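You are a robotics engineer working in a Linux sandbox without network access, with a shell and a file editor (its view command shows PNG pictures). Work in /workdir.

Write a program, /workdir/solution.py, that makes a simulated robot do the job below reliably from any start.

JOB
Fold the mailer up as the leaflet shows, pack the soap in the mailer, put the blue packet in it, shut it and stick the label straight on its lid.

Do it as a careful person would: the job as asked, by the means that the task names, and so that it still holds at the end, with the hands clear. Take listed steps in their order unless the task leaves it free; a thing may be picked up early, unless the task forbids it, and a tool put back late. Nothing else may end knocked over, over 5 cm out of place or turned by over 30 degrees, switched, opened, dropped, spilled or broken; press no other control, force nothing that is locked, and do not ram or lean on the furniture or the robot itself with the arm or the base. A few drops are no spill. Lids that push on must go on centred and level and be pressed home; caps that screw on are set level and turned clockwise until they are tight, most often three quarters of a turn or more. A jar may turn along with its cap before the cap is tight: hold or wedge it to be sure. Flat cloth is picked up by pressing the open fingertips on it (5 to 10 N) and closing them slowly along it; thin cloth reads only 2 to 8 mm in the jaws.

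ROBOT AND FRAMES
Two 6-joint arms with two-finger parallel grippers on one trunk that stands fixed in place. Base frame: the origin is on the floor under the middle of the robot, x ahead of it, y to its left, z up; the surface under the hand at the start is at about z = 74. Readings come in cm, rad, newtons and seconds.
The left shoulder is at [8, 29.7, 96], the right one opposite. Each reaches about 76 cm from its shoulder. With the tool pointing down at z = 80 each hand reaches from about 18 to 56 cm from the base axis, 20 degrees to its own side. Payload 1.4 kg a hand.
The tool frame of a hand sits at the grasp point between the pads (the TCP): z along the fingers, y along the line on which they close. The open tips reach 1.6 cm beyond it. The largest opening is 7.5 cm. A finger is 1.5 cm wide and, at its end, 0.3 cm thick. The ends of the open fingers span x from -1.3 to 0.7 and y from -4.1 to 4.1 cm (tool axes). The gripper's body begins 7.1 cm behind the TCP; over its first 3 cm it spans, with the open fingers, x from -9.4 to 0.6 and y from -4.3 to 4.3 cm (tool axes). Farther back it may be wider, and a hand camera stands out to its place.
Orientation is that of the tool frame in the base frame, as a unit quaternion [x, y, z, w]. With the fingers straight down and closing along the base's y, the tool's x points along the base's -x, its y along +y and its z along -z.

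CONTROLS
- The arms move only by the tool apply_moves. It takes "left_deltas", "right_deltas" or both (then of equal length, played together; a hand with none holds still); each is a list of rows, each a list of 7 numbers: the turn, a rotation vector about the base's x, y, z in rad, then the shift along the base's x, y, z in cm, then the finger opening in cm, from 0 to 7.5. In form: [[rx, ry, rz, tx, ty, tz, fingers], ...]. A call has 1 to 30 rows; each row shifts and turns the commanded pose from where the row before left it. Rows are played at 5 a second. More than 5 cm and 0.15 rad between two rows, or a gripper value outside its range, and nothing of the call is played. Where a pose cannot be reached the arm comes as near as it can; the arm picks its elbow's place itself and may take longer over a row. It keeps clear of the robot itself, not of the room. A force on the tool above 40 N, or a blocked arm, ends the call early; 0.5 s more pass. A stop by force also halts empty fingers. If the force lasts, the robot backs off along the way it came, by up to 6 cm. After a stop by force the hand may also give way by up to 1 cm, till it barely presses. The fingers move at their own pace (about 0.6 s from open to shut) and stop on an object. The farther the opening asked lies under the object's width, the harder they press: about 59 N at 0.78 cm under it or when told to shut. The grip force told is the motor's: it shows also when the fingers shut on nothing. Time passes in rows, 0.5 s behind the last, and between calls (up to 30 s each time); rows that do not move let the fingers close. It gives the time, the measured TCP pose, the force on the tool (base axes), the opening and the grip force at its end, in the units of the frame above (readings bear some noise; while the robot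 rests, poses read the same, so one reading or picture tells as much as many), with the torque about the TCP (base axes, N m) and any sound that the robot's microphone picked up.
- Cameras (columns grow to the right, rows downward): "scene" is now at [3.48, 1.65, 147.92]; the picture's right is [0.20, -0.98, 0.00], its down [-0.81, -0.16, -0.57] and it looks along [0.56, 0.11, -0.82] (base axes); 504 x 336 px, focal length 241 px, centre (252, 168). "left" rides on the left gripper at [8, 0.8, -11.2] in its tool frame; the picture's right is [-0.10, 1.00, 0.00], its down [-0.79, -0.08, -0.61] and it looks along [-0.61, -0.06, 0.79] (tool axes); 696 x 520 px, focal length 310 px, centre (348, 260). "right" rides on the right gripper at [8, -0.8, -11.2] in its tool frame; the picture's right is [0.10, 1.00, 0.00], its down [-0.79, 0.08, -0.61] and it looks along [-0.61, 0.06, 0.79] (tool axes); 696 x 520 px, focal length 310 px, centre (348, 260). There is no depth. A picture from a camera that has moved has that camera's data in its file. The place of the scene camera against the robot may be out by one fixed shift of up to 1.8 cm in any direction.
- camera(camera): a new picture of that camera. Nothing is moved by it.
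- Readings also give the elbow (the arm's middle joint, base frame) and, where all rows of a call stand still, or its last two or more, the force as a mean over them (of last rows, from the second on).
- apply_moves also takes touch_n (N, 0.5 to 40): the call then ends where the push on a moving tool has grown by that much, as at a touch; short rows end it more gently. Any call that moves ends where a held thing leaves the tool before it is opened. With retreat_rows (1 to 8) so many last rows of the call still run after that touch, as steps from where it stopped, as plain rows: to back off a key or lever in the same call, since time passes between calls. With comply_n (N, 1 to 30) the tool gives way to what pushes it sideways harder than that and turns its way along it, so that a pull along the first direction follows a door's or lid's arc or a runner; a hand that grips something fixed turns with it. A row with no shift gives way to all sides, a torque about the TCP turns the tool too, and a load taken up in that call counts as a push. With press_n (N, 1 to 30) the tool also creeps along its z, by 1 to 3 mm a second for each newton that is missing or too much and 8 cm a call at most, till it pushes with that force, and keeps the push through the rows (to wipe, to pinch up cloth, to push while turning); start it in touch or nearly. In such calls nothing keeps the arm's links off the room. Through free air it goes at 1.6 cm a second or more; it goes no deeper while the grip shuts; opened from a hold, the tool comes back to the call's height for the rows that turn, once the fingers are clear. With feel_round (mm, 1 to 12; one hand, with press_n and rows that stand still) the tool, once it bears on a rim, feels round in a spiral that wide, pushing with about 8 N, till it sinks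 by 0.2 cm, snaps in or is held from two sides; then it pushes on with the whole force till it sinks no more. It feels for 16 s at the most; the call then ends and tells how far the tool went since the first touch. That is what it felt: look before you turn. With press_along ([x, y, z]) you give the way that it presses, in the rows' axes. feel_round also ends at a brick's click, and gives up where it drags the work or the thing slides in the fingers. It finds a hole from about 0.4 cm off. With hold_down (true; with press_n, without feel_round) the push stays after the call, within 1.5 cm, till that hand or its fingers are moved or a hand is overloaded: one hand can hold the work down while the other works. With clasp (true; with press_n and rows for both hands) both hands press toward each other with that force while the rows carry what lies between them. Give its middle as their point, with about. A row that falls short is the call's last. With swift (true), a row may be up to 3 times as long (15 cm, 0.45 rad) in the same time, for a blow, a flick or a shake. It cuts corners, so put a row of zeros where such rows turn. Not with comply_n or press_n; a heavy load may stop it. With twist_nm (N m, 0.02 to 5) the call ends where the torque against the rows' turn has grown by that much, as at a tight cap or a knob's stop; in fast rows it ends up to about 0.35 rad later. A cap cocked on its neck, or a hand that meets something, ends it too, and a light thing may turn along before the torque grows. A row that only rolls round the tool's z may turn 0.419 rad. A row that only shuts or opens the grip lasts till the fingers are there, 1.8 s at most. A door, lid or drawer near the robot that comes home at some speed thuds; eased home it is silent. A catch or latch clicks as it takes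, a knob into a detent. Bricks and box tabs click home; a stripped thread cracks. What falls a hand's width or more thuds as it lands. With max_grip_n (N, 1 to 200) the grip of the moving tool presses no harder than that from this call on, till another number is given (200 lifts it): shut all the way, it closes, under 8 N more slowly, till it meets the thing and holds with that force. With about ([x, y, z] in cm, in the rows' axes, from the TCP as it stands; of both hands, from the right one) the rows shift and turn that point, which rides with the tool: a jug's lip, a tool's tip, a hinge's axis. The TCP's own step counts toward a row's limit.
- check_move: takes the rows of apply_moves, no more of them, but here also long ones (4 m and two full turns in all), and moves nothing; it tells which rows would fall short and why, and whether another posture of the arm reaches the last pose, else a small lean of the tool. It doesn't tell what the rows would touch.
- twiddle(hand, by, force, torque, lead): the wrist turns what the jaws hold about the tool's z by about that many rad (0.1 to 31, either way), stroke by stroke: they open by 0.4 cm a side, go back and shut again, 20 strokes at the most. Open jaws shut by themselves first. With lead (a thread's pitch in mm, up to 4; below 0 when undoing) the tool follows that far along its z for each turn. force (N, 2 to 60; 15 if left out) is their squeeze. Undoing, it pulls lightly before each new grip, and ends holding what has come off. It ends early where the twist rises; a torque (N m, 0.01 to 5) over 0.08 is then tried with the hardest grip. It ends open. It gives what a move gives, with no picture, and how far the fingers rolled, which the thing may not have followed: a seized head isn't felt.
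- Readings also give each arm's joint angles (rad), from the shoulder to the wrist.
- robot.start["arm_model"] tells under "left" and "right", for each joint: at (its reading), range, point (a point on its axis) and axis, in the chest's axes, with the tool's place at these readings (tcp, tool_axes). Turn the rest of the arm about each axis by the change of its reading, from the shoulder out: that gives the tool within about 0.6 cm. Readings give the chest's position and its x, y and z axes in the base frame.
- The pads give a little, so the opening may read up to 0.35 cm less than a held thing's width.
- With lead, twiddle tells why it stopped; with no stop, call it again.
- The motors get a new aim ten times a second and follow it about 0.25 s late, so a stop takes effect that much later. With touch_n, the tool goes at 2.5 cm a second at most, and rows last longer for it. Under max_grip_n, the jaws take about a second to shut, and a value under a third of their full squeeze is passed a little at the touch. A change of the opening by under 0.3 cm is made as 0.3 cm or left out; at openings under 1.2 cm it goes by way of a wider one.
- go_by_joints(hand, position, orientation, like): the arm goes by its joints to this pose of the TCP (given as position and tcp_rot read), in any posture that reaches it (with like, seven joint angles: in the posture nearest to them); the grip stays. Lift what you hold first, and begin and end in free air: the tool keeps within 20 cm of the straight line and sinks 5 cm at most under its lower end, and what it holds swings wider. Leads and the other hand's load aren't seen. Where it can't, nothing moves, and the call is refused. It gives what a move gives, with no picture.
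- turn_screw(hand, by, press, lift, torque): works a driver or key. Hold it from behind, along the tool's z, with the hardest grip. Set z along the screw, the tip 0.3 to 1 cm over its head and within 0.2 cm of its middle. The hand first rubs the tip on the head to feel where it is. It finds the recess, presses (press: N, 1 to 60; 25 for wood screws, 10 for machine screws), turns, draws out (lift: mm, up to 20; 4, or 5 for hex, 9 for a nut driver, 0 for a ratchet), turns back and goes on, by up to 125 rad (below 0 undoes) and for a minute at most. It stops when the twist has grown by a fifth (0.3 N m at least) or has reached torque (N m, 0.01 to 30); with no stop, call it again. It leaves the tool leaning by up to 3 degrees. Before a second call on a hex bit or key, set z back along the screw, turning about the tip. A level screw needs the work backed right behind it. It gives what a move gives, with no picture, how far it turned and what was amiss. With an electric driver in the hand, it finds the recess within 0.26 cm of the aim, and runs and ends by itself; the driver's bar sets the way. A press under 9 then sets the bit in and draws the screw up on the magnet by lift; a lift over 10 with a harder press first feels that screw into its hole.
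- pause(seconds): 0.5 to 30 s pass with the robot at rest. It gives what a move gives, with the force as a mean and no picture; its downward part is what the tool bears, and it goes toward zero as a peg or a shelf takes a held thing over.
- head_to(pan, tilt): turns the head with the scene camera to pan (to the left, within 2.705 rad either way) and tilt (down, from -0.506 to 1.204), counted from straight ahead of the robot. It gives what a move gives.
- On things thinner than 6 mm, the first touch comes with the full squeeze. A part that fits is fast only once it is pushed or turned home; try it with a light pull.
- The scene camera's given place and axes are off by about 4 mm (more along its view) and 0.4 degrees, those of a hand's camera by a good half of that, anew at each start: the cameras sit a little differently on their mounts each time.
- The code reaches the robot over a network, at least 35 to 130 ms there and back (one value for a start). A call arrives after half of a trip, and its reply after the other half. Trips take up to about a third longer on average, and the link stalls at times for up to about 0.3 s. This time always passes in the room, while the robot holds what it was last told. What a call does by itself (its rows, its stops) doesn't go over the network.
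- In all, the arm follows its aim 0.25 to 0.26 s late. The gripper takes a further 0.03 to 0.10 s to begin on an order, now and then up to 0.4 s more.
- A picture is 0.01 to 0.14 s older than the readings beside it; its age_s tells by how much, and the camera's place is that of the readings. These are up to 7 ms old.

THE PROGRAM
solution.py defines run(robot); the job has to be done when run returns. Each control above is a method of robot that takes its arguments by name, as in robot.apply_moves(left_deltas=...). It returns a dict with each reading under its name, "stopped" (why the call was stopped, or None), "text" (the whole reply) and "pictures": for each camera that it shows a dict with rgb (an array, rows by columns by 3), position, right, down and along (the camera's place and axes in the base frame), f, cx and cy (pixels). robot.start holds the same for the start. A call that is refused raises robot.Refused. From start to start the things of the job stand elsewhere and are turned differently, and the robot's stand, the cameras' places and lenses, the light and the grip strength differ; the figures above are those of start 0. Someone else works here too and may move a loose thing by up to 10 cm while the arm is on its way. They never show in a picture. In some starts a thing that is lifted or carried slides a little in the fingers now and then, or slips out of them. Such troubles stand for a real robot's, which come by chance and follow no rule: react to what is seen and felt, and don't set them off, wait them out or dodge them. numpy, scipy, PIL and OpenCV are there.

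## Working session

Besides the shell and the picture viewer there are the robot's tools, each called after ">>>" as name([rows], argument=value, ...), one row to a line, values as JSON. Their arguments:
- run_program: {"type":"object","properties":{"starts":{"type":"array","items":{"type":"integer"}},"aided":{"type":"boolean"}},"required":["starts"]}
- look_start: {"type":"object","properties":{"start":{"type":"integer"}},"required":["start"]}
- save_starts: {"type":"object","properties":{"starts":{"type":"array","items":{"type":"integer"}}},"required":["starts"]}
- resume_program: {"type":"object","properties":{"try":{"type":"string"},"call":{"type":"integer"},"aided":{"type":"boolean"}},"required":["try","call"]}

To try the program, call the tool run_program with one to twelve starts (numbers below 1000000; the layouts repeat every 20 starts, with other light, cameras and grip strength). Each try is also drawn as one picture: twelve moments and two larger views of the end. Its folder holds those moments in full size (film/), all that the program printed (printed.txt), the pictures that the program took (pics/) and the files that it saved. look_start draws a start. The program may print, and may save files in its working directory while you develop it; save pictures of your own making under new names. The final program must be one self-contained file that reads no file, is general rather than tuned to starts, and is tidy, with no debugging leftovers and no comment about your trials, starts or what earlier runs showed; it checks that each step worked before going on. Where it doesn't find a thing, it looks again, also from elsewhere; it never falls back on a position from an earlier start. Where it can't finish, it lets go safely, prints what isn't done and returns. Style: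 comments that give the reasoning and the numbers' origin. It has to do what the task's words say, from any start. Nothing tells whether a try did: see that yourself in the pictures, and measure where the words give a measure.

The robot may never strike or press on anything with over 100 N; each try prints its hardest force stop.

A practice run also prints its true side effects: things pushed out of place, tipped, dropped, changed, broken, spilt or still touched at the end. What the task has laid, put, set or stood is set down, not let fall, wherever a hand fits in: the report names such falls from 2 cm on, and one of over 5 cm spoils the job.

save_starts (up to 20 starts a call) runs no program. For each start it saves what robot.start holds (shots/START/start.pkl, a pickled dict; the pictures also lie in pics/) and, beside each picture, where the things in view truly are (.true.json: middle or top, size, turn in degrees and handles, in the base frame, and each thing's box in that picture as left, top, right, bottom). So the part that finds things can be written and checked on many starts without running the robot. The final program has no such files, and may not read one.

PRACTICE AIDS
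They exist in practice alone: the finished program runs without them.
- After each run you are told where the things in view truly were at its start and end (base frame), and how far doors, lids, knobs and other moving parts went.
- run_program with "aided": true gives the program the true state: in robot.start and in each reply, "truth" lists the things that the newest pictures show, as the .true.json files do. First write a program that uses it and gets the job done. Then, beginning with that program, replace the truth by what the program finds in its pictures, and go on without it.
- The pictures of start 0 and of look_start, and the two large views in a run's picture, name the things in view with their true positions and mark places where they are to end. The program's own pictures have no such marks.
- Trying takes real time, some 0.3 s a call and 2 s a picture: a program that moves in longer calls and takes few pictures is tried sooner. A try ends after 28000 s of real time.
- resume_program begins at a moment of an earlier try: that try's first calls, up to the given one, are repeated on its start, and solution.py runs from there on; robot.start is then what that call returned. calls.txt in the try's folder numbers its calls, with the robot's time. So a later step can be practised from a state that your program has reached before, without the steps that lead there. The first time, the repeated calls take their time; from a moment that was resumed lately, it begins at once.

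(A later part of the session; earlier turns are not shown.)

>>> run_program(starts=[80,81,84,86,87,89,91,94,95,96,97,99], aided=true)

```text
start 80: the program ran to its end; ended at 686 s after 370 calls; force stops 0; side effects: none; picture: runs/074_start80/film.png
truly, at the start (base frame, cm): mailer middle [51.2, 6.9, 74.1], turned 37.0 degrees; soap middle [44.0, 39.7, 74.9], turned 64.0 degrees; mailer inside top [51.0, 7.2, 74.3], turned 37.0 degrees; blue packet middle [59.2, 44.9, 74.8], turned 0.0 degrees; label middle [54.5, -24.5, 81.5], turned -110.0 degrees; mailer tuck flap middle [37.7, 25.1, 74.1], turned to -0.0 degrees (shut 90.0, open 0.0); mailer lid middle [42.0, 19.3, 74.1], turned to -0.0 degrees (shut 90.0, open 0.0); mailer left inner wall middle [36.8, -3.8, 74.1], turned to -0.0 degrees (shut 90.0, open 0.0); mailer left lid wing middle [33.8, 13.3, 74.1], turned to 0.0 degrees (shut 90.0, open 0.0); mailer left wall top middle [39.2, -2.1, 74.1], turned to -0.0 degrees (shut 90.0, open 0.0); mailer left back ear middle [37.6, 6.3, 74.1], turned to 0.0 degrees (shut 90.0, open 0.0); mailer left outer wall middle [41.6, -0.3, 74.1], turned to -0.0 degrees (shut 90.0, open 0.0); mailer right lid wing middle [50.1, 25.3, 74.1], turned to 0.0 degrees (shut 90.0, open 0.0); mailer back wall middle [46.5, 13.1, 74.1], turned to -0.0 degrees (shut 90.0, open 0.0); mailer left front ear middle [46.8, -6.0, 74.1], turned to -0.0 degrees (shut 90.0, open 0.0); mailer right back ear middle [55.6, 19.7, 74.1], turned to 0.0 degrees (shut 90.0, open 0.0)
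truly, at the end (base frame, cm): mailer middle [40.1, 4.0, 74.1], turned -52.0 degrees; soap middle [38.7, 5.9, 75.2], turned -51.0 degrees; mailer inside top [40.4, 4.2, 74.3], turned -52.0 degrees; blue packet middle [58.9, 44.9, 74.8], turned 1.0 degrees; label middle [54.5, -24.5, 81.5], turned -110.0 degrees; folded red t-shirt middle [46.9, 65.5, 77.1], turned -89.0 degrees; bottle cap middle [43.7, -70.5, 75.1], turned 90.0 degrees; folded red t-shirt middle [47.2, 66.0, 75.0], turned -91.0 degrees; mailer left lid wing middle [37.9, 15.1, 84.5], turned to 0.0 degrees (shut 90.0, open 0.0); refill bottle middle [52.7, -76.5, 80.9], turned 4.0 degrees
truly, parts that move: mailer tuck flap turns from 90 (shut) to 0 (open) degrees: -0 at the start, -0 to 1.9 on the way, 1.2 at the end; mailer lid turns from 90 (shut) to 0 (open) degrees: -0 at the start, -1.3 to 15.1 on the way, 0.6 at the end; mailer left inner wall turns from 90 (shut) to 0 (open) degrees: -0 at the start, -0 to 103.8 on the way, 98.2 at the end; mailer left lid wing turns from 90 (shut) to 0 (open) degrees: 0 at the start, 0 to 0 on the way, 0 at the end; mailer left wall top turns from 90 (shut) to 0 (open) degrees: -0 at the start, -0 to 99.4 on the way, 80.9 at the end; mailer left back ear turns from 90 (shut) to 0 (open) degrees: 0 at the start, -1.1 to 133.1 on the way, 89.4 at the end; mailer left outer wall turns from 90 (shut) to 0 (open) degrees: -0 at the start, -0 to 90.5 on the way, 89.5 at the end; mailer right lid wing turns from 90 (shut) to 0 (open) degrees: 0 at the start, 0 to 0 on the way, 0 at the end

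start 81: the program ran to its end; ended at 1176 s after 632 calls; force stops 0; side effects: none; picture: runs/074_start81/film.png
truly, at the start (base frame, cm): mailer middle [39.9, 10.6, 74.1], turned 81.0 degrees; soap middle [35.4, 48.7, 74.9], turned 86.0 degrees; mailer inside top [39.5, 10.7, 74.3], turned 81.0 degrees; blue packet middle [31.9, 33.8, 74.8], turned 36.0 degrees; label middle [34.0, -24.0, 81.5], turned -110.0 degrees; label feeder middle [38.3, -25.5, 77.7], turned -110.0 degrees; mailer right back ear middle [34.1, 22.9, 74.1], turned to 0.0 degrees (shut 90.0, open 0.0); mailer right inner wall middle [42.7, 28.3, 74.1], turned to 0.0 degrees (shut 90.0, open 0.0); mailer right wall top middle [42.2, 25.4, 74.1], turned to -0.0 degrees (shut 90.0, open 0.0); mailer right lid wing middle [26.1, 23.0, 74.1], turned to 0.0 degrees (shut 90.0, open 0.0); mailer right outer wall middle [41.7, 22.5, 74.1], turned to -0.0 degrees (shut 90.0, open 0.0); mailer right front ear middle [49.2, 20.5, 74.1], turned to -0.0 degrees (shut 90.0, open 0.0); mailer back wall middle [32.2, 11.8, 74.1], turned to -0.0 degrees (shut 90.0, open 0.0); mailer lid middle [24.6, 13.0, 74.1], turned to -0.0 degrees (shut 90.0, open 0.0); mailer tuck flap middle [17.4, 14.2, 74.1], turned to -0.0 degrees (shut 90.0, open 0.0); mailer front wall middle [47.5, 9.4, 74.1], turned to 0.0 degrees (shut 90.0, open 0.0)
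truly, at the end (base frame, cm): label middle [41.5, 3.7, 79.4], turned -91.0 degrees; bottle cap middle [33.7, -65.5, 75.1], turned 90.0 degrees; folded red t-shirt middle [36.9, 70.5, 77.1], turned -89.0 degrees; folded red t-shirt middle [37.2, 70.9, 75.0], turned -91.0 degrees; refill bottle middle [42.7, -71.5, 80.9], turned 4.0 degrees; label feeder middle [38.2, -25.5, 77.7], turned -110.0 degrees; refill bottle middle [42.7, -80.0, 80.9], turned -90.0 degrees; refill bottle middle [51.2, -71.5, 80.9], turned 51.0 degrees; refill bottle middle [51.2, -80.0, 80.9], turned -43.0 degrees; mailer left wall top middle [41.6, 14.6, 79.5], turned to 80.3 degrees (shut 90.0, open 0.0); mailer left outer wall middle [41.6, 14.9, 76.8], turned to 89.5 degrees (shut 90.0, open 0.0)
truly, parts that move: mailer right back ear turns from 90 (shut) to 0 (open) degrees: 0 at the start, -7.9 to 134.5 on the way, 89.5 at the end; mailer right inner wall turns from 90 (shut) to 0 (open) degrees: 0 at the start, -0.1 to 109.3 on the way, 98.4 at the end; mailer right wall top turns from 90 (shut) to 0 (open) degrees: -0 at the start, -0.2 to 98.4 on the way, 80.7 at the end; mailer right lid wing turns from 90 (shut) to 0 (open) degrees: 0 at the start, 0 to 145.8 on the way, 88.8 at the end; mailer right outer wall turns from 90 (shut) to 0 (open) degrees: -0 at the start, -0 to 90.5 on the way, 89.5 at the end; mailer right front ear turns from 90 (shut) to 0 (open) degrees: -0 at the start, -10.7 to 143.4 on the way, 89.4 at the end; mailer back wall turns from 90 (shut) to 0 (open) degrees: -0 at the start, -0 to 120.8 on the way, 91.2 at the end; mailer lid turns from 90 (shut) to 0 (open) degrees: -0 at the start, -3.6 to 91.5 on the way, 91.4 at the end

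start 84: the program ran to its end; ended at 286 s after 132 calls; force stops 0; side effects: none; picture: runs/074_start84/film.png
truly, at the start (base frame, cm): mailer middle [41.8, 13.7, 74.1], turned -76.0 degrees; soap middle [52.6, 47.2, 74.9], turned 104.0 degrees; mailer inside top [42.2, 13.8, 74.3], turned -76.0 degrees; blue packet middle [52.7, 35.8, 74.8], turned -166.0 degrees; label middle [41.8, -21.0, 81.5], turned -69.0 degrees; mailer right front ear middle [37.0, 1.0, 74.1], turned to -0.0 degrees (shut 90.0, open 0.0); mailer front wall middle [34.2, 11.9, 74.1], turned to 0.0 degrees (shut 90.0, open 0.0); mailer left inner wall middle [37.6, 31.1, 74.1], turned to -0.0 degrees (shut 90.0, open 0.0); mailer left front ear middle [31.7, 22.8, 74.1], turned to -0.0 degrees (shut 90.0, open 0.0); mailer left wall top middle [38.3, 28.3, 74.1], turned to -0.0 degrees (shut 90.0, open 0.0); mailer left outer wall middle [39.0, 25.4, 74.1], turned to -0.0 degrees (shut 90.0, open 0.0); mailer right outer wall middle [44.6, 2.1, 74.1], turned to -0.0 degrees (shut 90.0, open 0.0); mailer right wall top middle [45.3, -0.8, 74.1], turned to -0.0 degrees (shut 90.0, open 0.0); mailer right inner wall middle [46.0, -3.7, 74.1], turned to 0.0 degrees (shut 90.0, open 0.0); mailer left back ear middle [46.6, 26.4, 74.1], turned to 0.0 degrees (shut 90.0, open 0.0); mailer right back ear middle [51.9, 4.6, 74.1], turned to 0.0 degrees (shut 90.0, open 0.0)
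truly, at the end (base frame, cm): mailer middle [35.0, 8.8, 74.2], turned -69.0 degrees; soap middle [52.6, 47.2, 74.9], turned 104.0 degrees; mailer inside top [35.4, 9.0, 74.3], turned -69.0 degrees; blue packet middle [52.7, 35.8, 74.8], turned -166.0 degrees; label middle [41.8, -21.0, 81.5], turned -69.0 degrees; bottle cap middle [43.7, -65.5, 75.1], turned 90.0 degrees; mailer left inner wall middle [28.7, 25.5, 74.2], turned to -0.0 degrees (shut 90.0, open 0.0); folded red t-shirt middle [46.9, 70.5, 77.1], turned -89.0 degrees; mailer left wall top middle [29.7, 22.8, 74.2], turned to 0.0 degrees (shut 90.0, open 0.0); folded red t-shirt middle [47.2, 70.9, 75.0], turned -91.0 degrees; mailer left outer wall middle [30.8, 20.0, 74.2], turned to 0.0 degrees (shut 90.0, open 0.0); mailer left back ear middle [38.1, 22.0, 74.8], turned to 0.0 degrees (shut 90.0, open 0.0); refill bottle middle [52.7, -71.5, 80.9], turned 4.0 degrees; mailer left front ear middle [23.9, 16.6, 74.2], turned to 0.0 degrees (shut 90.0, open 0.0); mailer left lid wing middle [45.7, 23.6, 76.8], turned to 0.0 degrees (shut 90.0, open 0.0)
truly, parts that move: mailer right front ear turns from 90 (shut) to 0 (open) degrees: -0 at the start, -0 to -0 on the way, 0 at the end; mailer front wall turns from 90 (shut) to 0 (open) degrees: 0 at the start, 0 to 0 on the way, 0 at the end; mailer left inner wall turns from 90 (shut) to 0 (open) degrees: -0 at the start, -0 to -0 on the way, -0 at the end; mailer left front ear turns from 90 (shut) to 0 (open) degrees: -0 at the start, -0 to -0 on the way, 0 at the end; mailer left wall top turns from 90 (shut) to 0 (open) degrees: -0 at the start, -0 to -0 on the way, 0 at the end; mailer left outer wall turns from 90 (shut) to 0 (open) degrees: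 -0 at the start, -0 to -0 on the way, 0 at the end; mailer right outer wall turns from 90 (shut) to 0 (open) degrees: -0 at the start, -0 to -0 on the way, 0 at the end; mailer right wall top turns from 90 (shut) to 0 (open) degrees: -0 at the start, -0 to 0.1 on the way, 0.1 at the end

start 86: the program ran to its end; ended at 1113 s after 642 calls; force stops 0; side effects: none; picture: runs/074_start86/film.png
truly, at the start (base frame, cm): mailer middle [41.2, -10.7, 74.1], turned 129.0 degrees; soap middle [40.1, 23.2, 74.9], turned -146.0 degrees; mailer inside top [40.9, -11.0, 74.3], turned 129.0 degrees; blue packet middle [48.3, 36.2, 74.8], turned -116.0 degrees; label middle [56.8, -36.5, 81.5], turned -129.0 degrees; mailer right inner wall middle [29.9, 3.1, 74.1], turned to 0.0 degrees (shut 90.0, open 0.0); mailer right wall top middle [31.7, 0.9, 74.1], turned to -0.0 degrees (shut 90.0, open 0.0); mailer right outer wall middle [33.6, -1.4, 74.1], turned to -0.0 degrees (shut 90.0, open 0.0); mailer right lid wing middle [22.8, -12.7, 74.1], turned to 0.0 degrees (shut 90.0, open 0.0); mailer right back ear middle [28.2, -6.9, 74.1], turned to 0.0 degrees (shut 90.0, open 0.0); mailer right front ear middle [40.0, 2.8, 74.1], turned to -0.0 degrees (shut 90.0, open 0.0); mailer lid middle [29.2, -20.5, 74.1], turned to -0.0 degrees (shut 90.0, open 0.0); mailer back wall middle [35.1, -15.7, 74.1], turned to -0.0 degrees (shut 90.0, open 0.0); mailer tuck flap middle [23.6, -25.1, 74.1], turned to -0.0 degrees (shut 90.0, open 0.0); mailer front wall middle [47.2, -5.8, 74.1], turned to 0.0 degrees (shut 90.0, open 0.0); mailer left lid wing middle [35.6, -28.4, 74.1], turned to 0.0 degrees (shut 90.0, open 0.0)
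truly, at the end (base frame, cm): label middle [39.4, 2.8, 79.4], turned -94.0 degrees; folded red t-shirt middle [41.9, 55.5, 77.1], turned -89.0 degrees; folded red t-shirt middle [42.2, 55.9, 75.0], turned -91.0 degrees; bottle cap middle [38.7, -80.5, 75.1], turned 90.0 degrees; mailer left wall top middle [39.0, 13.8, 79.5], turned to 80.5 degrees (shut 90.0, open 0.0); label feeder middle [60.3, -39.3, 77.7], turned -128.0 degrees
truly, parts that move: mailer right inner wall turns from 90 (shut) to 0 (open) degrees: 0 at the start, 0 to 101.5 on the way, 97.2 at the end; mailer right wall top turns from 90 (shut) to 0 (open) degrees: -0 at the start, -0.3 to 98.3 on the way, 82 at the end; mailer right outer wall turns from 90 (shut) to 0 (open) degrees: -0 at the start, -0 to 90.5 on the way, 89.5 at the end; mailer right lid wing turns from 90 (shut) to 0 (open) degrees: 0 at the start, 0 to 146.9 on the way, 88.8 at the end; mailer right back ear turns from 90 (shut) to 0 (open) degrees: 0 at the start, -8 to 138.5 on the way, 89.5 at the end; mailer right front ear turns from 90 (shut) to 0 (open) degrees: -0 at the start, -13.3 to 139.7 on the way, 89.4 at the end; mailer lid turns from 90 (shut) to 0 (open) degrees: -0 at the start, -4.9 to 91.5 on the way, 91.4 at the end; mailer back wall turns from 90 (shut) to 0 (open) degrees: -0 at the start, -0 to 120.7 on the way, 91.2 at the end

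start 87: the program ran to its end; ended at 936 s after 535 calls; force stops 0; side effects: none; picture: runs/074_start87/film.png
truly, at the start (base frame, cm): mailer middle [39.9, -0.3, 74.2], turned -70.0 degrees; soap middle [32.6, 39.2, 74.9], turned -1.0 degrees; mailer inside top [40.3, -0.2, 74.3], turned -70.0 degrees; blue packet middle [68.9, 31.7, 74.8], turned -19.0 degrees; label middle [52.2, -21.8, 81.5], turned -82.0 degrees; mailer right front ear middle [36.5, -13.5, 74.2], turned to -0.0 degrees (shut 90.0, open 0.0); mailer front wall middle [32.6, -2.9, 74.2], turned to 0.0 degrees (shut 90.0, open 0.0); mailer right outer wall middle [44.0, -11.6, 74.1], turned to 0.0 degrees (shut 90.0, open 0.0); mailer right wall top middle [45.0, -14.4, 74.2], turned to -0.0 degrees (shut 90.0, open 0.0); mailer right inner wall middle [45.9, -17.2, 74.2], turned to -0.0 degrees (shut 90.0, open 0.0); mailer left front ear middle [28.9, 7.7, 74.2], turned to 0.0 degrees (shut 90.0, open 0.0); mailer left inner wall middle [33.9, 16.5, 74.2], turned to 0.0 degrees (shut 90.0, open 0.0); mailer right back ear middle [50.9, -8.3, 74.1], turned to 0.0 degrees (shut 90.0, open 0.0); mailer left wall top middle [34.9, 13.8, 74.2], turned to -0.0 degrees (shut 90.0, open 0.0); mailer back wall middle [47.3, 2.3, 74.1], turned to 0.0 degrees (shut 90.0, open 0.0); mailer left outer wall middle [35.9, 11.0, 74.2], turned to 0.0 degrees (shut 90.0, open 0.0)
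truly, at the end (base frame, cm): label middle [40.8, 3.9, 79.4], turned -90.0 degrees; folded red t-shirt middle [46.9, 65.5, 77.1], turned -89.0 degrees; folded red t-shirt middle [47.2, 65.9, 75.0], turned -91.0 degrees; bottle cap middle [43.7, -70.5, 75.1], turned 90.0 degrees; refill bottle middle [52.7, -76.5, 80.9], turned 4.0 degrees; mailer left wall top middle [40.5, 14.9, 79.5], turned to 80.4 degrees (shut 90.0, open 0.0); mailer left outer wall middle [40.5, 15.2, 76.8], turned to 89.5 degrees (shut 90.0, open 0.0)
truly, parts that move: mailer right front ear turns from 90 (shut) to 0 (open) degrees: -0 at the start, -11.4 to 140.9 on the way, 89.4 at the end; mailer front wall turns from 90 (shut) to 0 (open) degrees: 0 at the start, 0 to 141.9 on the way, 89.3 at the end; mailer right outer wall turns from 90 (shut) to 0 (open) degrees: 0 at the start, 0 to 90.5 on the way, 89.6 at the end; mailer right wall top turns from 90 (shut) to 0 (open) degrees: -0 at the start, -0.3 to 89.3 on the way, 79.8 at the end; mailer right inner wall turns from 90 (shut) to 0 (open) degrees: -0 at the start, -0 to 105.8 on the way, 99.3 at the end; mailer left front ear turns from 90 (shut) to 0 (open) degrees: 0 at the start, -11.4 to 147.4 on the way, 89.4 at the end; mailer left inner wall turns from 90 (shut) to 0 (open) degrees: 0 at the start, 0 to 109.7 on the way, 98.8 at the end; mailer right back ear turns from 90 (shut) to 0 (open) degrees: 0 at the start, -8.5 to 136.3 on the way, 89.5 at the end

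start 89: the program ran to its end; ended at 1068 s after 596 calls; force stops 0; side effects: none; picture: runs/074_start89/film.png
truly, at the start (base frame, cm): mailer middle [33.5, -1.5, 74.1], turned -135.0 degrees; soap middle [43.5, 25.7, 74.9], turned -119.0 degrees; mailer inside top [33.8, -1.8, 74.3], turned -135.0 degrees; blue packet middle [27.2, 27.4, 74.8], turned -166.0 degrees; label middle [45.2, -34.3, 81.5], turned -74.0 degrees; mailer right back ear middle [31.0, -14.8, 74.1], turned to 0.0 degrees (shut 90.0, open 0.0); mailer back wall middle [39.0, -7.0, 74.1], turned to -0.0 degrees (shut 90.0, open 0.0); mailer right outer wall middle [25.0, -9.9, 74.1], turned to -0.0 degrees (shut 90.0, open 0.0); mailer right wall top middle [22.9, -12.0, 74.1], turned to -0.0 degrees (shut 90.0, open 0.0); mailer right lid wing middle [37.3, -19.6, 74.1], turned to 0.0 degrees (shut 90.0, open 0.0); mailer lid middle [44.4, -12.4, 74.1], turned to -0.0 degrees (shut 90.0, open 0.0); mailer right inner wall middle [20.8, -14.1, 74.1], turned to 0.0 degrees (shut 90.0, open 0.0); mailer right front ear middle [20.2, -4.0, 74.1], turned to -0.0 degrees (shut 90.0, open 0.0); mailer front wall middle [28.1, 4.0, 74.1], turned to 0.0 degrees (shut 90.0, open 0.0); mailer left front ear middle [36.1, 11.9, 74.1], turned to -0.0 degrees (shut 90.0, open 0.0); mailer left back ear middle [46.9, 1.0, 74.1], turned to 0.0 degrees (shut 90.0, open 0.0)
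truly, at the end (base frame, cm): label middle [41.1, 3.9, 79.4], turned -93.0 degrees; folded red t-shirt middle [36.9, 60.5, 77.1], turned -89.0 degrees; folded red t-shirt middle [37.2, 60.9, 75.0], turned -91.0 degrees; label feeder middle [49.6, -33.0, 77.7], turned -74.0 degrees; refill bottle middle [42.7, -81.5, 80.9], turned 4.0 degrees; refill bottle middle [51.2, -81.5, 80.9], turned 51.0 degrees; mailer left wall top middle [41.0, 14.8, 79.5], turned to 80.2 degrees (shut 90.0, open 0.0); mailer left outer wall middle [41.0, 15.1, 76.8], turned to 89.6 degrees (shut 90.0, open 0.0)
truly, parts that move: mailer right back ear turns from 90 (shut) to 0 (open) degrees: 0 at the start, -8.1 to 138.7 on the way, 89.5 at the end; mailer back wall turns from 90 (shut) to 0 (open) degrees: -0 at the start, -0 to 121.8 on the way, 91.2 at the end; mailer right outer wall turns from 90 (shut) to 0 (open) degrees: -0 at the start, -0 to 90.5 on the way, 89.5 at the end; mailer right wall top turns from 90 (shut) to 0 (open) degrees: -0 at the start, -0.3 to 98.2 on the way, 81 at the end; mailer right lid wing turns from 90 (shut) to 0 (open) degrees: 0 at the start, 0 to 146.1 on the way, 88.8 at the end; mailer lid turns from 90 (shut) to 0 (open) degrees: -0 at the start, -3.3 to 91.5 on the way, 91.4 at the end; mailer right inner wall turns from 90 (shut) to 0 (open) degrees: 0 at the start, 0 to 110.5 on the way, 98.1 at the end; mailer right front ear turns from 90 (shut) to 0 (open) degrees: -0 at the start, -11.5 to 139.1 on the way, 89.4 at the end

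start 91: the program ran to its end; ended at 916 s after 541 calls; force stops 0; side effects: none; picture: runs/074_start91/film.png
truly, at the start (base frame, cm): mailer middle [41.8, -10.1, 74.1], turned -33.0 degrees; soap middle [51.7, 29.8, 74.9], turned 121.0 degrees; mailer inside top [42.0, -9.8, 74.3], turned -33.0 degrees; blue packet middle [29.4, 7.4, 74.8], turned 67.0 degrees; label middle [36.6, -40.2, 81.5], turned -60.0 degrees; mailer left inner wall middle [26.8, -0.3, 74.1], turned to -0.0 degrees (shut 90.0, open 0.0); mailer left wall top middle [29.2, -1.9, 74.1], turned to -0.0 degrees (shut 90.0, open 0.0); mailer left back ear middle [36.6, 2.5, 74.1], turned to 0.0 degrees (shut 90.0, open 0.0); mailer left outer wall middle [31.7, -3.5, 74.1], turned to -0.0 degrees (shut 90.0, open 0.0); mailer left front ear middle [28.2, -10.3, 74.1], turned to -0.0 degrees (shut 90.0, open 0.0); mailer front wall middle [37.5, -16.6, 74.1], turned to 0.0 degrees (shut 90.0, open 0.0); mailer left lid wing middle [41.8, 8.4, 74.1], turned to 0.0 degrees (shut 90.0, open 0.0); mailer back wall middle [46.1, -3.6, 74.1], turned to -0.0 degrees (shut 90.0, open 0.0); mailer right front ear middle [46.9, -22.7, 74.1], turned to -0.0 degrees (shut 90.0, open 0.0); mailer lid middle [50.3, 2.8, 74.1], turned to -0.0 degrees (shut 90.0, open 0.0); mailer right outer wall middle [51.8, -16.7, 74.1], turned to -0.0 degrees (shut 90.0, open 0.0)
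truly, at the end (base frame, cm): mailer middle [41.4, -4.0, 74.1], turned -90.0 degrees; soap middle [41.5, -1.9, 75.2], turned 89.0 degrees; mailer inside top [41.8, -4.0, 74.3], turned -90.0 degrees; blue packet middle [41.1, -9.6, 75.1], turned -179.0 degrees; label middle [36.6, -40.2, 81.5], turned -60.0 degrees; folded red t-shirt middle [41.9, 55.5, 77.1], turned -89.0 degrees; folded red t-shirt middle [42.2, 55.9, 75.0], turned -91.0 degrees; label feeder middle [40.6, -37.9, 77.7], turned -60.0 degrees; bottle cap middle [38.7, -80.5, 75.1], turned 90.0 degrees
truly, parts that move: mailer left inner wall turns from 90 (shut) to 0 (open) degrees: -0 at the start, -0 to 109.9 on the way, 92.7 at the end; mailer left wall top turns from 90 (shut) to 0 (open) degrees: -0 at the start, -0 to 99.4 on the way, 86.5 at the end; mailer left back ear turns from 90 (shut) to 0 (open) degrees: 0 at the start, -1 to 136.6 on the way, 89.4 at the end; mailer left outer wall turns from 90 (shut) to 0 (open) degrees: -0 at the start, -0 to 90.5 on the way, 89.5 at the end; mailer left front ear turns from 90 (shut) to 0 (open) degrees: -0 at the start, -12.1 to 144.3 on the way, 89.4 at the end; mailer front wall turns from 90 (shut) to 0 (open) degrees: 0 at the start, 0 to 142.2 on the way, 90.3 at the end; mailer left lid wing turns from 90 (shut) to 0 (open) degrees: 0 at the start, 0 to 138 on the way, 80.9 at the end; mailer back wall turns from 90 (shut) to 0 (open) degrees: -0 at the start, -0 to 139.6 on the way, 89.4 at the end

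start 94: the program ran to its end; ended at 1151 s after 646 calls; force stops 0; side effects: none; picture: runs/074_start94/film.png
truly, at the start (base frame, cm): mailer middle [38.5, 2.7, 74.1], turned -78.0 degrees; soap middle [32.8, 30.0, 74.9], turned 158.0 degrees; mailer inside top [38.9, 2.7, 74.3], turned -78.0 degrees; blue packet middle [51.0, 23.3, 74.8], turned 52.0 degrees; label middle [46.1, -30.4, 81.5], turned -126.0 degrees; mailer left wall top middle [35.5, 17.4, 74.1], turned to -0.0 degrees (shut 90.0, open 0.0); mailer left inner wall middle [35.0, 20.2, 74.1], turned to -0.0 degrees (shut 90.0, open 0.0); mailer left outer wall middle [36.1, 14.4, 74.1], turned to -0.0 degrees (shut 90.0, open 0.0); mailer right front ear middle [33.3, -9.9, 74.1], turned to 0.0 degrees (shut 90.0, open 0.0); mailer front wall middle [30.9, 1.1, 74.1], turned to 0.0 degrees (shut 90.0, open 0.0); mailer left front ear middle [28.8, 12.1, 74.1], turned to -0.0 degrees (shut 90.0, open 0.0); mailer left back ear middle [43.8, 15.2, 74.1], turned to 0.0 degrees (shut 90.0, open 0.0); mailer right outer wall middle [40.9, -9.1, 74.2], turned to 0.0 degrees (shut 90.0, open 0.0); mailer right wall top middle [41.5, -12.0, 74.2], turned to -0.0 degrees (shut 90.0, open 0.0); mailer right inner wall middle [42.1, -14.9, 74.2], turned to -0.0 degrees (shut 90.0, open 0.0); mailer left lid wing middle [51.7, 15.7, 74.2], turned to 0.0 degrees (shut 90.0, open 0.0)
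truly, at the end (base frame, cm): label middle [41.3, 3.7, 79.4], turned -93.0 degrees; folded red t-shirt middle [41.9, 60.5, 77.1], turned -89.0 degrees; folded red t-shirt middle [42.2, 60.9, 75.0], turned -91.0 degrees; label feeder middle [49.8, -33.1, 77.7], turned -126.0 degrees; refill bottle middle [47.7, -81.5, 80.9], turned 4.0 degrees; mailer left wall top middle [40.8, 14.7, 79.5], turned to 80.3 degrees (shut 90.0, open 0.0)
truly, parts that move: mailer left wall top turns from 90 (shut) to 0 (open) degrees: -0 at the start, -0 to 99.4 on the way, 80.3 at the end; mailer left inner wall turns from 90 (shut) to 0 (open) degrees: -0 at the start, -0 to 107.9 on the way, 98.8 at the end; mailer left outer wall turns from 90 (shut) to 0 (open) degrees: -0 at the start, -0 to 90.5 on the way, 89.5 at the end; mailer right front ear turns from 90 (shut) to 0 (open) degrees: 0 at the start, -10.7 to 140.5 on the way, 89.4 at the end; mailer front wall turns from 90 (shut) to 0 (open) degrees: 0 at the start, 0 to 141.5 on the way, 89.3 at the end; mailer left front ear turns from 90 (shut) to 0 (open) degrees: -0 at the start, -10.7 to 143.5 on the way, 89.4 at the end; mailer left back ear turns from 90 (shut) to 0 (open) degrees: 0 at the start, -1.1 to 137.9 on the way, 89.5 at the end; mailer right outer wall turns from 90 (shut) to 0 (open) degrees: 0 at the start, -0.2 to 90.5 on the way, 89.5 at the end

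start 95: the program ran to its end; ended at 1010 s after 575 calls; force stops 0; side effects: none; picture: runs/074_start95/film.png
truly, at the start (base frame, cm): mailer middle [32.3, -1.2, 74.1], turned -81.0 degrees; soap middle [47.5, 18.2, 74.9], turned -152.0 degrees; mailer inside top [32.7, -1.1, 74.3], turned -81.0 degrees; blue packet middle [36.8, 23.0, 74.8], turned 12.0 degrees; label middle [42.2, -24.4, 81.5], turned -114.0 degrees; mailer right front ear middle [26.6, -13.5, 74.1], turned to -0.0 degrees (shut 90.0, open 0.0); mailer front wall middle [24.6, -2.4, 74.1], turned to 0.0 degrees (shut 90.0, open 0.0); mailer right outer wall middle [34.2, -13.0, 74.1], turned to -0.0 degrees (shut 90.0, open 0.0); mailer right wall top middle [34.7, -15.9, 74.1], turned to -0.0 degrees (shut 90.0, open 0.0); mailer left inner wall middle [29.3, 16.5, 74.1], turned to -0.0 degrees (shut 90.0, open 0.0); mailer left wall top middle [29.8, 13.6, 74.1], turned to -0.0 degrees (shut 90.0, open 0.0); mailer right inner wall middle [35.2, -18.8, 74.1], turned to 0.0 degrees (shut 90.0, open 0.0); mailer left outer wall middle [30.3, 10.7, 74.1], turned to -0.0 degrees (shut 90.0, open 0.0); mailer right back ear middle [41.7, -11.0, 74.1], turned to 0.0 degrees (shut 90.0, open 0.0); mailer back wall middle [40.0, 0.1, 74.1], turned to -0.0 degrees (shut 90.0, open 0.0); mailer left front ear middle [22.9, 8.7, 74.1], turned to -0.0 degrees (shut 90.0, open 0.0)
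truly, at the end (base frame, cm): label middle [40.2, 3.6, 79.4], turned -92.0 degrees; folded red t-shirt middle [36.9, 60.5, 77.1], turned -89.0 degrees; folded red t-shirt middle [37.2, 60.9, 75.0], turned -91.0 degrees; label feeder middle [46.3, -26.2, 77.7], turned -113.0 degrees; refill bottle middle [42.7, -81.5, 80.9], turned 4.0 degrees; mailer left wall top middle [40.1, 15.2, 79.5], turned to 80.7 degrees (shut 90.0, open 0.0); mailer left outer wall middle [40.1, 15.5, 76.8], turned to 89.5 degrees (shut 90.0, open 0.0); refill bottle middle [51.2, -81.5, 80.9], turned 51.0 degrees; mailer left inner wall middle [40.1, 14.8, 77.0], turned to 98.4 degrees (shut 90.0, open 0.0)
truly, parts that move: mailer right front ear turns from 90 (shut) to 0 (open) degrees: -0 at the start, -11.8 to 138 on the way, 89.4 at the end; mailer front wall turns from 90 (shut) to 0 (open) degrees: 0 at the start, 0 to 142 on the way, 89.2 at the end; mailer right outer wall turns from 90 (shut) to 0 (open) degrees: -0 at the start, -0 to 90.5 on the way, 89.5 at the end; mailer right wall top turns from 90 (shut) to 0 (open) degrees: -0 at the start, -0.3 to 98.2 on the way, 81 at the end; mailer left inner wall turns from 90 (shut) to 0 (open) degrees: -0 at the start, -0 to 110.1 on the way, 98.4 at the end; mailer left wall top turns from 90 (shut) to 0 (open) degrees: -0 at the start, -0 to 99.3 on the way, 80.7 at the end; mailer right inner wall turns from 90 (shut) to 0 (open) degrees: 0 at the start, 0 to 107.1 on the way, 98.1 at the end; mailer left outer wall turns from 90 (shut) to 0 (open) degrees: -0 at the start, -0 to 90.5 on the way, 89.5 at the end

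start 96: the program ran to its end; ended at 797 s after 414 calls; force stops 0; side effects: none; picture: runs/074_start96/film.png
truly, at the start (base frame, cm): mailer middle [40.5, -1.2, 74.1], turned 103.0 degrees; soap middle [33.6, 25.2, 74.9], turned 144.0 degrees; mailer inside top [40.1, -1.3, 74.3], turned 103.0 degrees; blue packet middle [44.3, 38.5, 74.8], turned 23.0 degrees; label middle [31.6, -42.2, 81.5], turned -96.0 degrees; mailer right inner wall middle [36.5, 16.2, 74.1], turned to 0.0 degrees (shut 90.0, open 0.0); mailer right wall top middle [37.1, 13.4, 74.1], turned to -0.0 degrees (shut 90.0, open 0.0); mailer left back ear middle [35.5, -13.9, 74.1], turned to 0.0 degrees (shut 90.0, open 0.0); mailer left lid wing middle [27.6, -14.5, 74.1], turned to 0.0 degrees (shut 90.0, open 0.0); mailer right outer wall middle [37.8, 10.5, 74.1], turned to -0.0 degrees (shut 90.0, open 0.0); mailer back wall middle [32.9, -3.0, 74.1], turned to -0.0 degrees (shut 90.0, open 0.0); mailer lid middle [25.4, -4.7, 74.1], turned to -0.0 degrees (shut 90.0, open 0.0); mailer right back ear middle [30.5, 8.0, 74.1], turned to 0.0 degrees (shut 90.0, open 0.0); mailer right front ear middle [45.4, 11.5, 74.1], turned to -0.0 degrees (shut 90.0, open 0.0); mailer left outer wall middle [43.2, -12.9, 74.1], turned to -0.0 degrees (shut 90.0, open 0.0); mailer left wall top middle [43.9, -15.8, 74.1], turned to -0.0 degrees (shut 90.0, open 0.0)
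truly, at the end (base frame, cm): mailer middle [39.5, 3.7, 74.1], turned -52.0 degrees; soap middle [38.1, 5.6, 75.2], turned 127.0 degrees; mailer inside top [39.8, 3.9, 74.3], turned -52.0 degrees; blue packet middle [44.3, 38.5, 74.8], turned 23.0 degrees; label middle [31.6, -42.2, 81.5], turned -96.0 degrees; label feeder middle [36.1, -42.7, 77.7], turned -96.0 degrees; folded red t-shirt middle [41.9, 55.5, 77.1], turned -89.0 degrees; folded red t-shirt middle [42.2, 55.9, 75.0], turned -91.0 degrees; bottle cap middle [38.7, -80.5, 75.1], turned 90.0 degrees; mailer left lid wing middle [37.5, 14.9, 84.5], turned to 0.0 degrees (shut 90.0, open 0.0)
truly, parts that move: mailer right inner wall turns from 90 (shut) to 0 (open) degrees: 0 at the start, 0 to 109.9 on the way, 98.4 at the end; mailer right wall top turns from 90 (shut) to 0 (open) degrees: -0 at the start, -0.3 to 98.2 on the way, 80.8 at the end; mailer left back ear turns from 90 (shut) to 0 (open) degrees: 0 at the start, -1.1 to 138.5 on the way, 89.4 at the end; mailer left lid wing turns from 90 (shut) to 0 (open) degrees: 0 at the start, 0 to 0 on the way, 0 at the end; mailer right outer wall turns from 90 (shut) to 0 (open) degrees: -0 at the start, -0 to 90.5 on the way, 89.5 at the end; mailer back wall turns from 90 (shut) to 0 (open) degrees: -0 at the start, -0 to 120.1 on the way, 89.3 at the end; mailer lid turns from 90 (shut) to 0 (open) degrees: -0 at the start, -1.1 to 14.6 on the way, 0.5 at the end; mailer right back ear turns from 90 (shut) to 0 (open) degrees: 0 at the start, -7.9 to 141.2 on the way, 89.4 at the end

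start 97: the program ran to its end; ended at 1070 s after 559 calls; force stops 0; side effects: none; picture: runs/074_start97/film.png
truly, at the start (base frame, cm): mailer middle [29.0, 12.2, 74.1], turned -71.0 degrees; soap middle [48.9, 42.1, 74.9], turned -27.0 degrees; mailer inside top [29.4, 12.4, 74.3], turned -71.0 degrees; blue packet middle [38.9, 35.6, 74.8], turned -82.0 degrees; label middle [36.7, -18.1, 81.5], turned -58.0 degrees; mailer right front ear middle [25.4, -0.8, 74.1], turned to -0.0 degrees (shut 90.0, open 0.0); mailer right outer wall middle [32.9, 0.9, 74.1], turned to -0.0 degrees (shut 90.0, open 0.0); mailer right wall top middle [33.8, -1.9, 74.1], turned to -0.0 degrees (shut 90.0, open 0.0); mailer right inner wall middle [34.8, -4.7, 74.1], turned to 0.0 degrees (shut 90.0, open 0.0); mailer front wall middle [21.7, 9.8, 74.1], turned to 0.0 degrees (shut 90.0, open 0.0); mailer right back ear middle [39.9, 4.1, 74.1], turned to 0.0 degrees (shut 90.0, open 0.0); folded red t-shirt middle [36.9, 70.5, 77.1], turned -89.0 degrees; label feeder middle [40.6, -15.7, 77.7], turned -58.0 degrees; folded red t-shirt middle [37.2, 70.9, 75.0], turned -91.0 degrees; mailer back wall middle [36.4, 14.8, 74.1], turned to -0.0 degrees (shut 90.0, open 0.0); mailer right lid wing middle [47.0, 7.6, 74.1], turned to 0.0 degrees (shut 90.0, open 0.0)
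truly, at the end (base frame, cm): label middle [39.0, 7.6, 79.4], turned -91.0 degrees; bottle cap middle [33.7, -65.5, 75.1], turned 90.0 degrees; folded red t-shirt middle [36.9, 70.5, 77.1], turned -89.0 degrees; folded red t-shirt middle [37.2, 70.9, 75.0], turned -91.0 degrees; refill bottle middle [42.7, -71.5, 80.9], turned 4.0 degrees; refill bottle middle [51.2, -71.5, 80.9], turned 51.0 degrees; refill bottle middle [42.7, -80.0, 80.9], turned -90.0 degrees; mailer left wall top middle [39.0, 18.7, 79.5], turned to 80.4 degrees (shut 90.0, open 0.0); mailer left outer wall middle [39.0, 19.1, 76.8], turned to 89.5 degrees (shut 90.0, open 0.0); mailer left inner wall middle [39.0, 18.4, 77.0], turned to 98.8 degrees (shut 90.0, open 0.0); mailer left lid wing middle [39.1, 17.9, 77.3], turned to 88.8 degrees (shut 90.0, open 0.0); refill bottle middle [51.2, -80.0, 80.9], turned -43.0 degrees; label feeder middle [40.6, -15.7, 77.7], turned -58.0 degrees
truly, parts that move: mailer right front ear turns from 90 (shut) to 0 (open) degrees: -0 at the start, -11.3 to 141.9 on the way, 89.4 at the end; mailer right outer wall turns from 90 (shut) to 0 (open) degrees: -0 at the start, -0 to 90.5 on the way, 89.5 at the end; mailer right wall top turns from 90 (shut) to 0 (open) degrees: -0 at the start, -0.2 to 98.8 on the way, 81.6 at the end; mailer right inner wall turns from 90 (shut) to 0 (open) degrees: 0 at the start, -0.1 to 110.1 on the way, 97.5 at the end; mailer front wall turns from 90 (shut) to 0 (open) degrees: 0 at the start, 0 to 141.8 on the way, 89.2 at the end; mailer right back ear turns from 90 (shut) to 0 (open) degrees: 0 at the start, -7.9 to 140.8 on the way, 89.5 at the end; mailer back wall turns from 90 (shut) to 0 (open) degrees: -0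 at the start, -0 to 139.9 on the way, 91.2 at the end; mailer right lid wing turns from 90 (shut) to 0 (open) degrees: 0 at the start, 0 to 147.2 on the way, 88.8 at the end

start 99: the program ran to its end; ended at 1049 s after 591 calls; force stops 0; side effects: none; picture: runs/074_start99/film.png
truly, at the start (base frame, cm): mailer middle [37.3, -0.4, 74.1], turned -142.0 degrees; soap middle [53.5, 24.1, 74.9], turned 136.0 degrees; mailer inside top [37.6, -0.7, 74.3], turned -142.0 degrees; blue packet middle [31.6, 21.1, 74.8], turned 125.0 degrees; label middle [33.5, -31.4, 81.5], turned -70.0 degrees; mailer right back ear middle [33.1, -13.3, 74.1], turned to 0.0 degrees (shut 90.0, open 0.0); mailer right outer wall middle [27.8, -7.7, 74.1], turned to -0.0 degrees (shut 90.0, open 0.0); mailer right wall top middle [25.5, -9.5, 74.1], turned to -0.0 degrees (shut 90.0, open 0.0); mailer right inner wall middle [23.2, -11.3, 74.1], turned to 0.0 degrees (shut 90.0, open 0.0); mailer back wall middle [42.1, -6.5, 74.1], turned to -0.0 degrees (shut 90.0, open 0.0); mailer right lid wing middle [38.8, -18.8, 74.1], turned to 0.0 degrees (shut 90.0, open 0.0); mailer right front ear middle [23.8, -1.1, 74.1], turned to -0.0 degrees (shut 90.0, open 0.0); mailer lid middle [46.8, -12.6, 74.1], turned to -0.0 degrees (shut 90.0, open 0.0); mailer front wall middle [32.6, 5.8, 74.1], turned to 0.0 degrees (shut 90.0, open 0.0); label feeder middle [37.8, -29.9, 77.7], turned -70.0 degrees; mailer left front ear middle [41.5, 12.6, 74.1], turned to -0.0 degrees (shut 90.0, open 0.0)
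truly, at the end (base frame, cm): label middle [40.2, 3.5, 79.4], turned -94.0 degrees; folded red t-shirt middle [41.9, 60.5, 77.1], turned -89.0 degrees; folded red t-shirt middle [42.2, 60.9, 75.0], turned -91.0 degrees; label feeder middle [37.8, -29.9, 77.7], turned -70.0 degrees; bottle cap middle [38.7, -75.5, 75.1], turned 90.0 degrees; refill bottle middle [47.7, -81.5, 80.9], turned 4.0 degrees; mailer left wall top middle [40.6, 14.4, 79.5], turned to 80.8 degrees (shut 90.0, open 0.0); mailer left outer wall middle [40.6, 14.7, 76.8], turned to 89.5 degrees (shut 90.0, open 0.0)
truly, parts that move: mailer right back ear turns from 90 (shut) to 0 (open) degrees: 0 at the start, -6.7 to 136.6 on the way, 89.5 at the end; mailer right outer wall turns from 90 (shut) to 0 (open) degrees: -0 at the start, -0 to 90.5 on the way, 89.5 at the end; mailer right wall top turns from 90 (shut) to 0 (open) degrees: -0 at the start, -0.2 to 98.4 on the way, 80.5 at the end; mailer right inner wall turns from 90 (shut) to 0 (open) degrees: 0 at the start, 0 to 110.2 on the way, 98.6 at the end; mailer back wall turns from 90 (shut) to 0 (open) degrees: -0 at the start, -0 to 139.1 on the way, 91.2 at the end; mailer right lid wing turns from 90 (shut) to 0 (open) degrees: 0 at the start, 0 to 140.7 on the way, 88.8 at the end; mailer right front ear turns from 90 (shut) to 0 (open) degrees: -0 at the start, -12.8 to 146.9 on the way, 89.4 at the end; mailer lid turns from 90 (shut) to 0 (open) degrees: -0 at the start, -4.3 to 91.5 on the way, 91.3 at the end
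```

```bash
cd /workdir; dev/sm 74 220
```

```text
== runs/074_start80
!! TROUBLE 9 no free way for the left hand ['<lambda>', 'pack', 'travel', 'route'] x=39.9 y=4.0 yaw=-52.0 back=88 be+=90 be-=90 front=88 fe+=90 fe-=90 inner+=98 inner-=100 rim+=81 rim-=81 side+=90 side-=90
GAVE UP
== runs/074_start81
!! TROUBLE 2 the lid did not come up ['fold_front', 'lift_lid'] x=32.4 y=6.4 yaw=-59.2
!! TROUBLE 2 the lid did not come up ['fold_front', 'lift_lid'] x=32.8 y=6.4 yaw=-61.6
END 1174.7 real 1900
== runs/074_start84
!! TROUBLE 2 the lid did not come up ['fold_front', 'lift_lid'] x=34.7 y=8.8 yaw=-66.3
!! TROUBLE 2 the lid did not come up ['fold_front', 'lift_lid'] x=34.7 y=8.8 yaw=-68.3
!! TROUBLE 2 the lid did not come up ['fold_front', 'lift_lid'] x=35.0 y=8.8 yaw=-68.3 back=15
GAVE UP
== runs/074_start86
   !! right trunk -1.6 calibrate:10 follow
!! TROUBLE 2 the lid did not come up ['fold_front', 'lift_lid'] x=33.5 y=4.6 yaw=-62.9
!! TROUBLE 8 the soap slipped out of the fingers ['<lambda>', 'pack', 'set_down'] x=38.3 y=3.6 yaw=-52.0 back=89 be+=90 be-=90 front=89 fe+=90 fe-=90 inner+=99 inner-=100 rim+=80 rim-=80 side+=90 side-=90
END 1112.9 real 1799
== runs/074_start87
END 935.5 real 1616
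== runs/074_start89
END 1066.2 real 1796
== runs/074_start91
!! TROUBLE 1 a finger came down on the packet ['make_room', 'pick_up'] x=41.8 y=-10.1 yaw=-33.0
!! TROUBLE 1 the packet slipped out of the fingers ['make_room', 'set_down'] x=41.8 y=-10.1 yaw=-33.0
!! TROUBLE 12 a place is out of the right hand's reach ['shut_lid', 'approach', 'travel'] x=41.5 y=-4.0 yaw=-89.0 back=91 be+=90 be-=90 front=91 fe+=90 fe-=90 inner+=99 inner-=94 rim+=80 rim-=87 side+=90 side-=90 tuck=79
GAVE UP
== runs/074_start94
!! TROUBLE 2 the lid did not come up ['fold_front', 'lift_lid'] x=35.0 y=5.2 yaw=-63.4
!! TROUBLE 8 the soap slipped out of the fingers ['<lambda>', 'pack', 'set_down'] x=39.9 y=3.7 yaw=-51.5 back=88 be+=90 be-=90 front=88 fe+=90 fe-=90 inner+=99 inner-=101 lid=3 rim+=81 rim-=80 side+=90 side-=89
!! TROUBLE 9 the packet slipped out of the fingers ['<lambda>', 'pack', 'set_down'] x=39.9 y=3.7 yaw=-51.5 back=88 be+=90 be-=90 front=88 fe+=90 fe-=90 inner+=99 inner-=101 rim+=81 rim-=80 side+=90 side-=89
END 1149.6 real 1854
== runs/074_start95
END 1008.3 real 1702
== runs/074_start96
!! TROUBLE 9 the packet cannot be got at ['<lambda>', 'pack', 'pick_up'] x=39.4 y=3.7 yaw=-52.0 back=89 be+=90 be-=90 front=87 fe+=90 fe-=90 inner+=100 inner-=100 rim+=80 rim-=80 side+=90 side-=88
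GAVE UP
== runs/074_start97
   !! right trunk -0.2 hold_front:4 move
   !! left trunk -0.3 raise_side:22 move
   !! right trunk -0.1 lay_label:27 move
END 1068.5 real 1808
== runs/074_start99
END 1048.5 real 1755
```

```bash
cd /workdir; for s in 81 84 86 94 80 95; do echo == $s; dev/lg $s 2 130 | grep -E '^[0-9]+ lift_lid:(1|2[0-5])' | cut -d' ' -f2,4- | sed 's/lift_lid//' | tr '\n' ';' | sed 's/;:20/\n:20/g'; echo; done
```

```text
== 81
:20 L e-1.2,1.5,-0.1 F-1,6,8 |;:21 L e-0.9,1.3,-0.7 F-1,4,-1 |
:20 L e-1.1,1.3,-0.1 F-3,5,6 |;:21 L e-0.6,1.1,-0.6 | yaw=-62;:24 L | x=32.8
:20 L e-1.0,1.3,-0.0 F-3,6,7 |;:21 L e-0.8,1.2,-0.5 | back=2;:22 L e-0.3,1.2,-0.6 | back=24 lid=12;:23 L | back=4 lid=-2;:24 L e0.0,0.5,-0.4 | back=59 lid=11;
== 84
:20 L e-0.8,1.4,0.1 F1,4,7 |;:21 L e-0.5,1.2,-0.6 |
:20 L e-0.9,1.3,-0.0 F-4,6,5 |;:21 L e-0.8,1.4,-0.5 | back=2;:24 L | yaw=-68
:20 L e-0.8,1.5,0.1 F-3,5,5 |;:21 L e-0.6,1.4,-0.7 |;:22 L e-0.3,1.4,-0.7 F2,5,-1 | back=24 lid=12;:23 L | back=4 lid=-1;:24 L | x=35.0 back=15;
== 86
:20 L e-1.0,1.6,0.0 F-5,7,6 |;:21 L e-0.7,1.5,-0.6 F-1,4,-1 |
:20 L e-1.1,1.5,0.1 F-3,6,6 |;:21 L e-0.8,1.4,-0.7 F-1,5,-1 |;:22 L e-0.6,1.3,-0.5 F1,5,-1 | x=33.9 yaw=-65 lid=12 back=25;:23 L | back=4 lid=-1;:24 L e0.1,0.5,-0.3 | back=60 lid=12;
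== 94
:20 L e-1.1,1.6,0.1 F-3,5,6 |;:21 L e-0.7,1.3,-0.5 |
:20 L e-1.0,1.5,0.1 F-2,6,5 |;:21 L e-0.8,1.4,-0.5 F0,5,-0 |;:22 L e-0.4,1.5,-0.5 F2,4,-1 | yaw=-65 back=24 lid=12;:23 L | back=4 lid=-1;:24 L e0.1,0.7,-0.3 | back=59 lid=12;
== 80
:20 L e-1.2,1.4,0.1 F-4,4,6 |;:21 L e-1.0,1.3,-0.5 F-6,4,-0 | back=2;:22 L e-0.6,1.4,-0.7 F0,4,-2 | back=23 lid=12;:23 L | back=3 lid=-1;:24 L e-0.0,0.5,-0.2 | back=58 lid=12;
== 95
:20 L e-1.1,1.7,0.1 F-3,6,7 |;:21 L e-0.5,1.4,-0.6 F-1,4,-1 |;:22 L e-0.1,1.6,-0.6 F-0,4,-2 | back=23 lid=12;:23 L | back=4 lid=-1;:24 L e0.3,0.7,-0.5 | back=60 lid=12;
```

```bash
cd /workdir && dev/lg 96 9f 130; dev/lg 80 9f 130; dev/lg 80 0 330 | grep -E 'BLOCKS'; dev/lg 91 12f 150; dev/lg 91 0 330 | grep -E 'SITES'
```

```text
STEP 9 packing the blue packet call 359 t=656 real=1052
   SEE pack:3 361s x=39.2(-0.3) y=3.8(+0.1) yaw=-52(+0.1) lid=-2 mis=0.014 0s |
   FIND goods packet 362s 0.02 None |
   FIND goods packet 363s 0.66 [43.8 38.7 18.5] |
   FIND goods packet 365l 0.88 [43.6 39.  23. ] |
   FIND goods packet 367l 0.61 [44.  38.1 22.5] |
   FIND goods packet 369l 0.88 [43.6 39.  23.5] |
   FIND goods packet 371l 0.61 [43.9 38.3 22.5] |
   FIND goods packet 373l 0.88 [43.6 39.1 23. ] |
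   FIND goods packet 375l 0.61 [44.  38.1 22.5] |
   FIND goods packet 377l 0.88 [43.6 39.1 23.5] |
!! TROUBLE 9 the packet cannot be got at ['<lambda>', 'pack', 'pick_up'] x=39.4 y=3.7 yaw=-52.0 back=89 be+=90 be-=90 front=87 fe+
STEP 9 packing the blue packet call 314 t=570 real=952
   SEE pack:3 316s x=39.6(-0.5) y=4.1(+0.1) yaw=-52(+0.3) lid=-1 mis=0.001 0s |
   FIND goods packet 317s 0.02 None |
   FIND goods packet 318s 0.68 [58.6 45.1  0. ] |
   FIND goods packet 320l 0.93 [58.5 45.3  0. ] |
   FIND goods packet 322l 0.93 [58.5 45.4  0. ] |
593 pick_up:24 follow L g5.97 |
594 pick_up:28 go L g5.97 | packet=59,44.9,78.1,0,0
!! TROUBLE 9 no free way for the left hand ['<lambda>', 'pack', 'travel', 'route'] x=39.9 y=4.0 yaw=-52.0 back=88 be+=90 be-=90 fr
602 let_go:10 feel L g5.97 | packet=59,44.9,74.9,0,0
603 let_go:10 feel L g5.97 |
BLOCKS feeder=58,-26,-114/12x12x8 soap=43,40,64/8x5x2 packet=59,45,0/6x4x2 thing 1=81,-0,-90/43x17x30 thing 2=47,68,-86/23x25x6 thing 3=33,78,-90/2x4x6
STEP 12 shutting the lid call 512 t=856 real=1385
   SEE is_shut:3 515s,516l,517r x=41.3(-0.1) y=-3.8(+0.3) yaw=-91(-0.8) lid=0(+1) mis=0.006 1s |
   SEE shut_lid:6 518s,519l,520r x=41.2(-0.2) y=-3.7(+0.3) yaw=-90(+0.1) lid=-3(-2) mis=0.006 0s |
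!! TROUBLE 12 a place is out of the right hand's reach ['shut_lid', 'approach', 'travel'] x=41.5 y=-4.0 yaw=-89.0 back=91 be+=90 be-=90 front=91 fe+=9
SITES lift=34,5,-60 walls=32,5,-95 ears-=39,4,-90 ears+=39,4,-90 side+=38,4,-90 side-=39,4,-90 pack=39,4,-52 flaps=39,4,-90 wing=39,4,-90 shut=41,-4,-90
```

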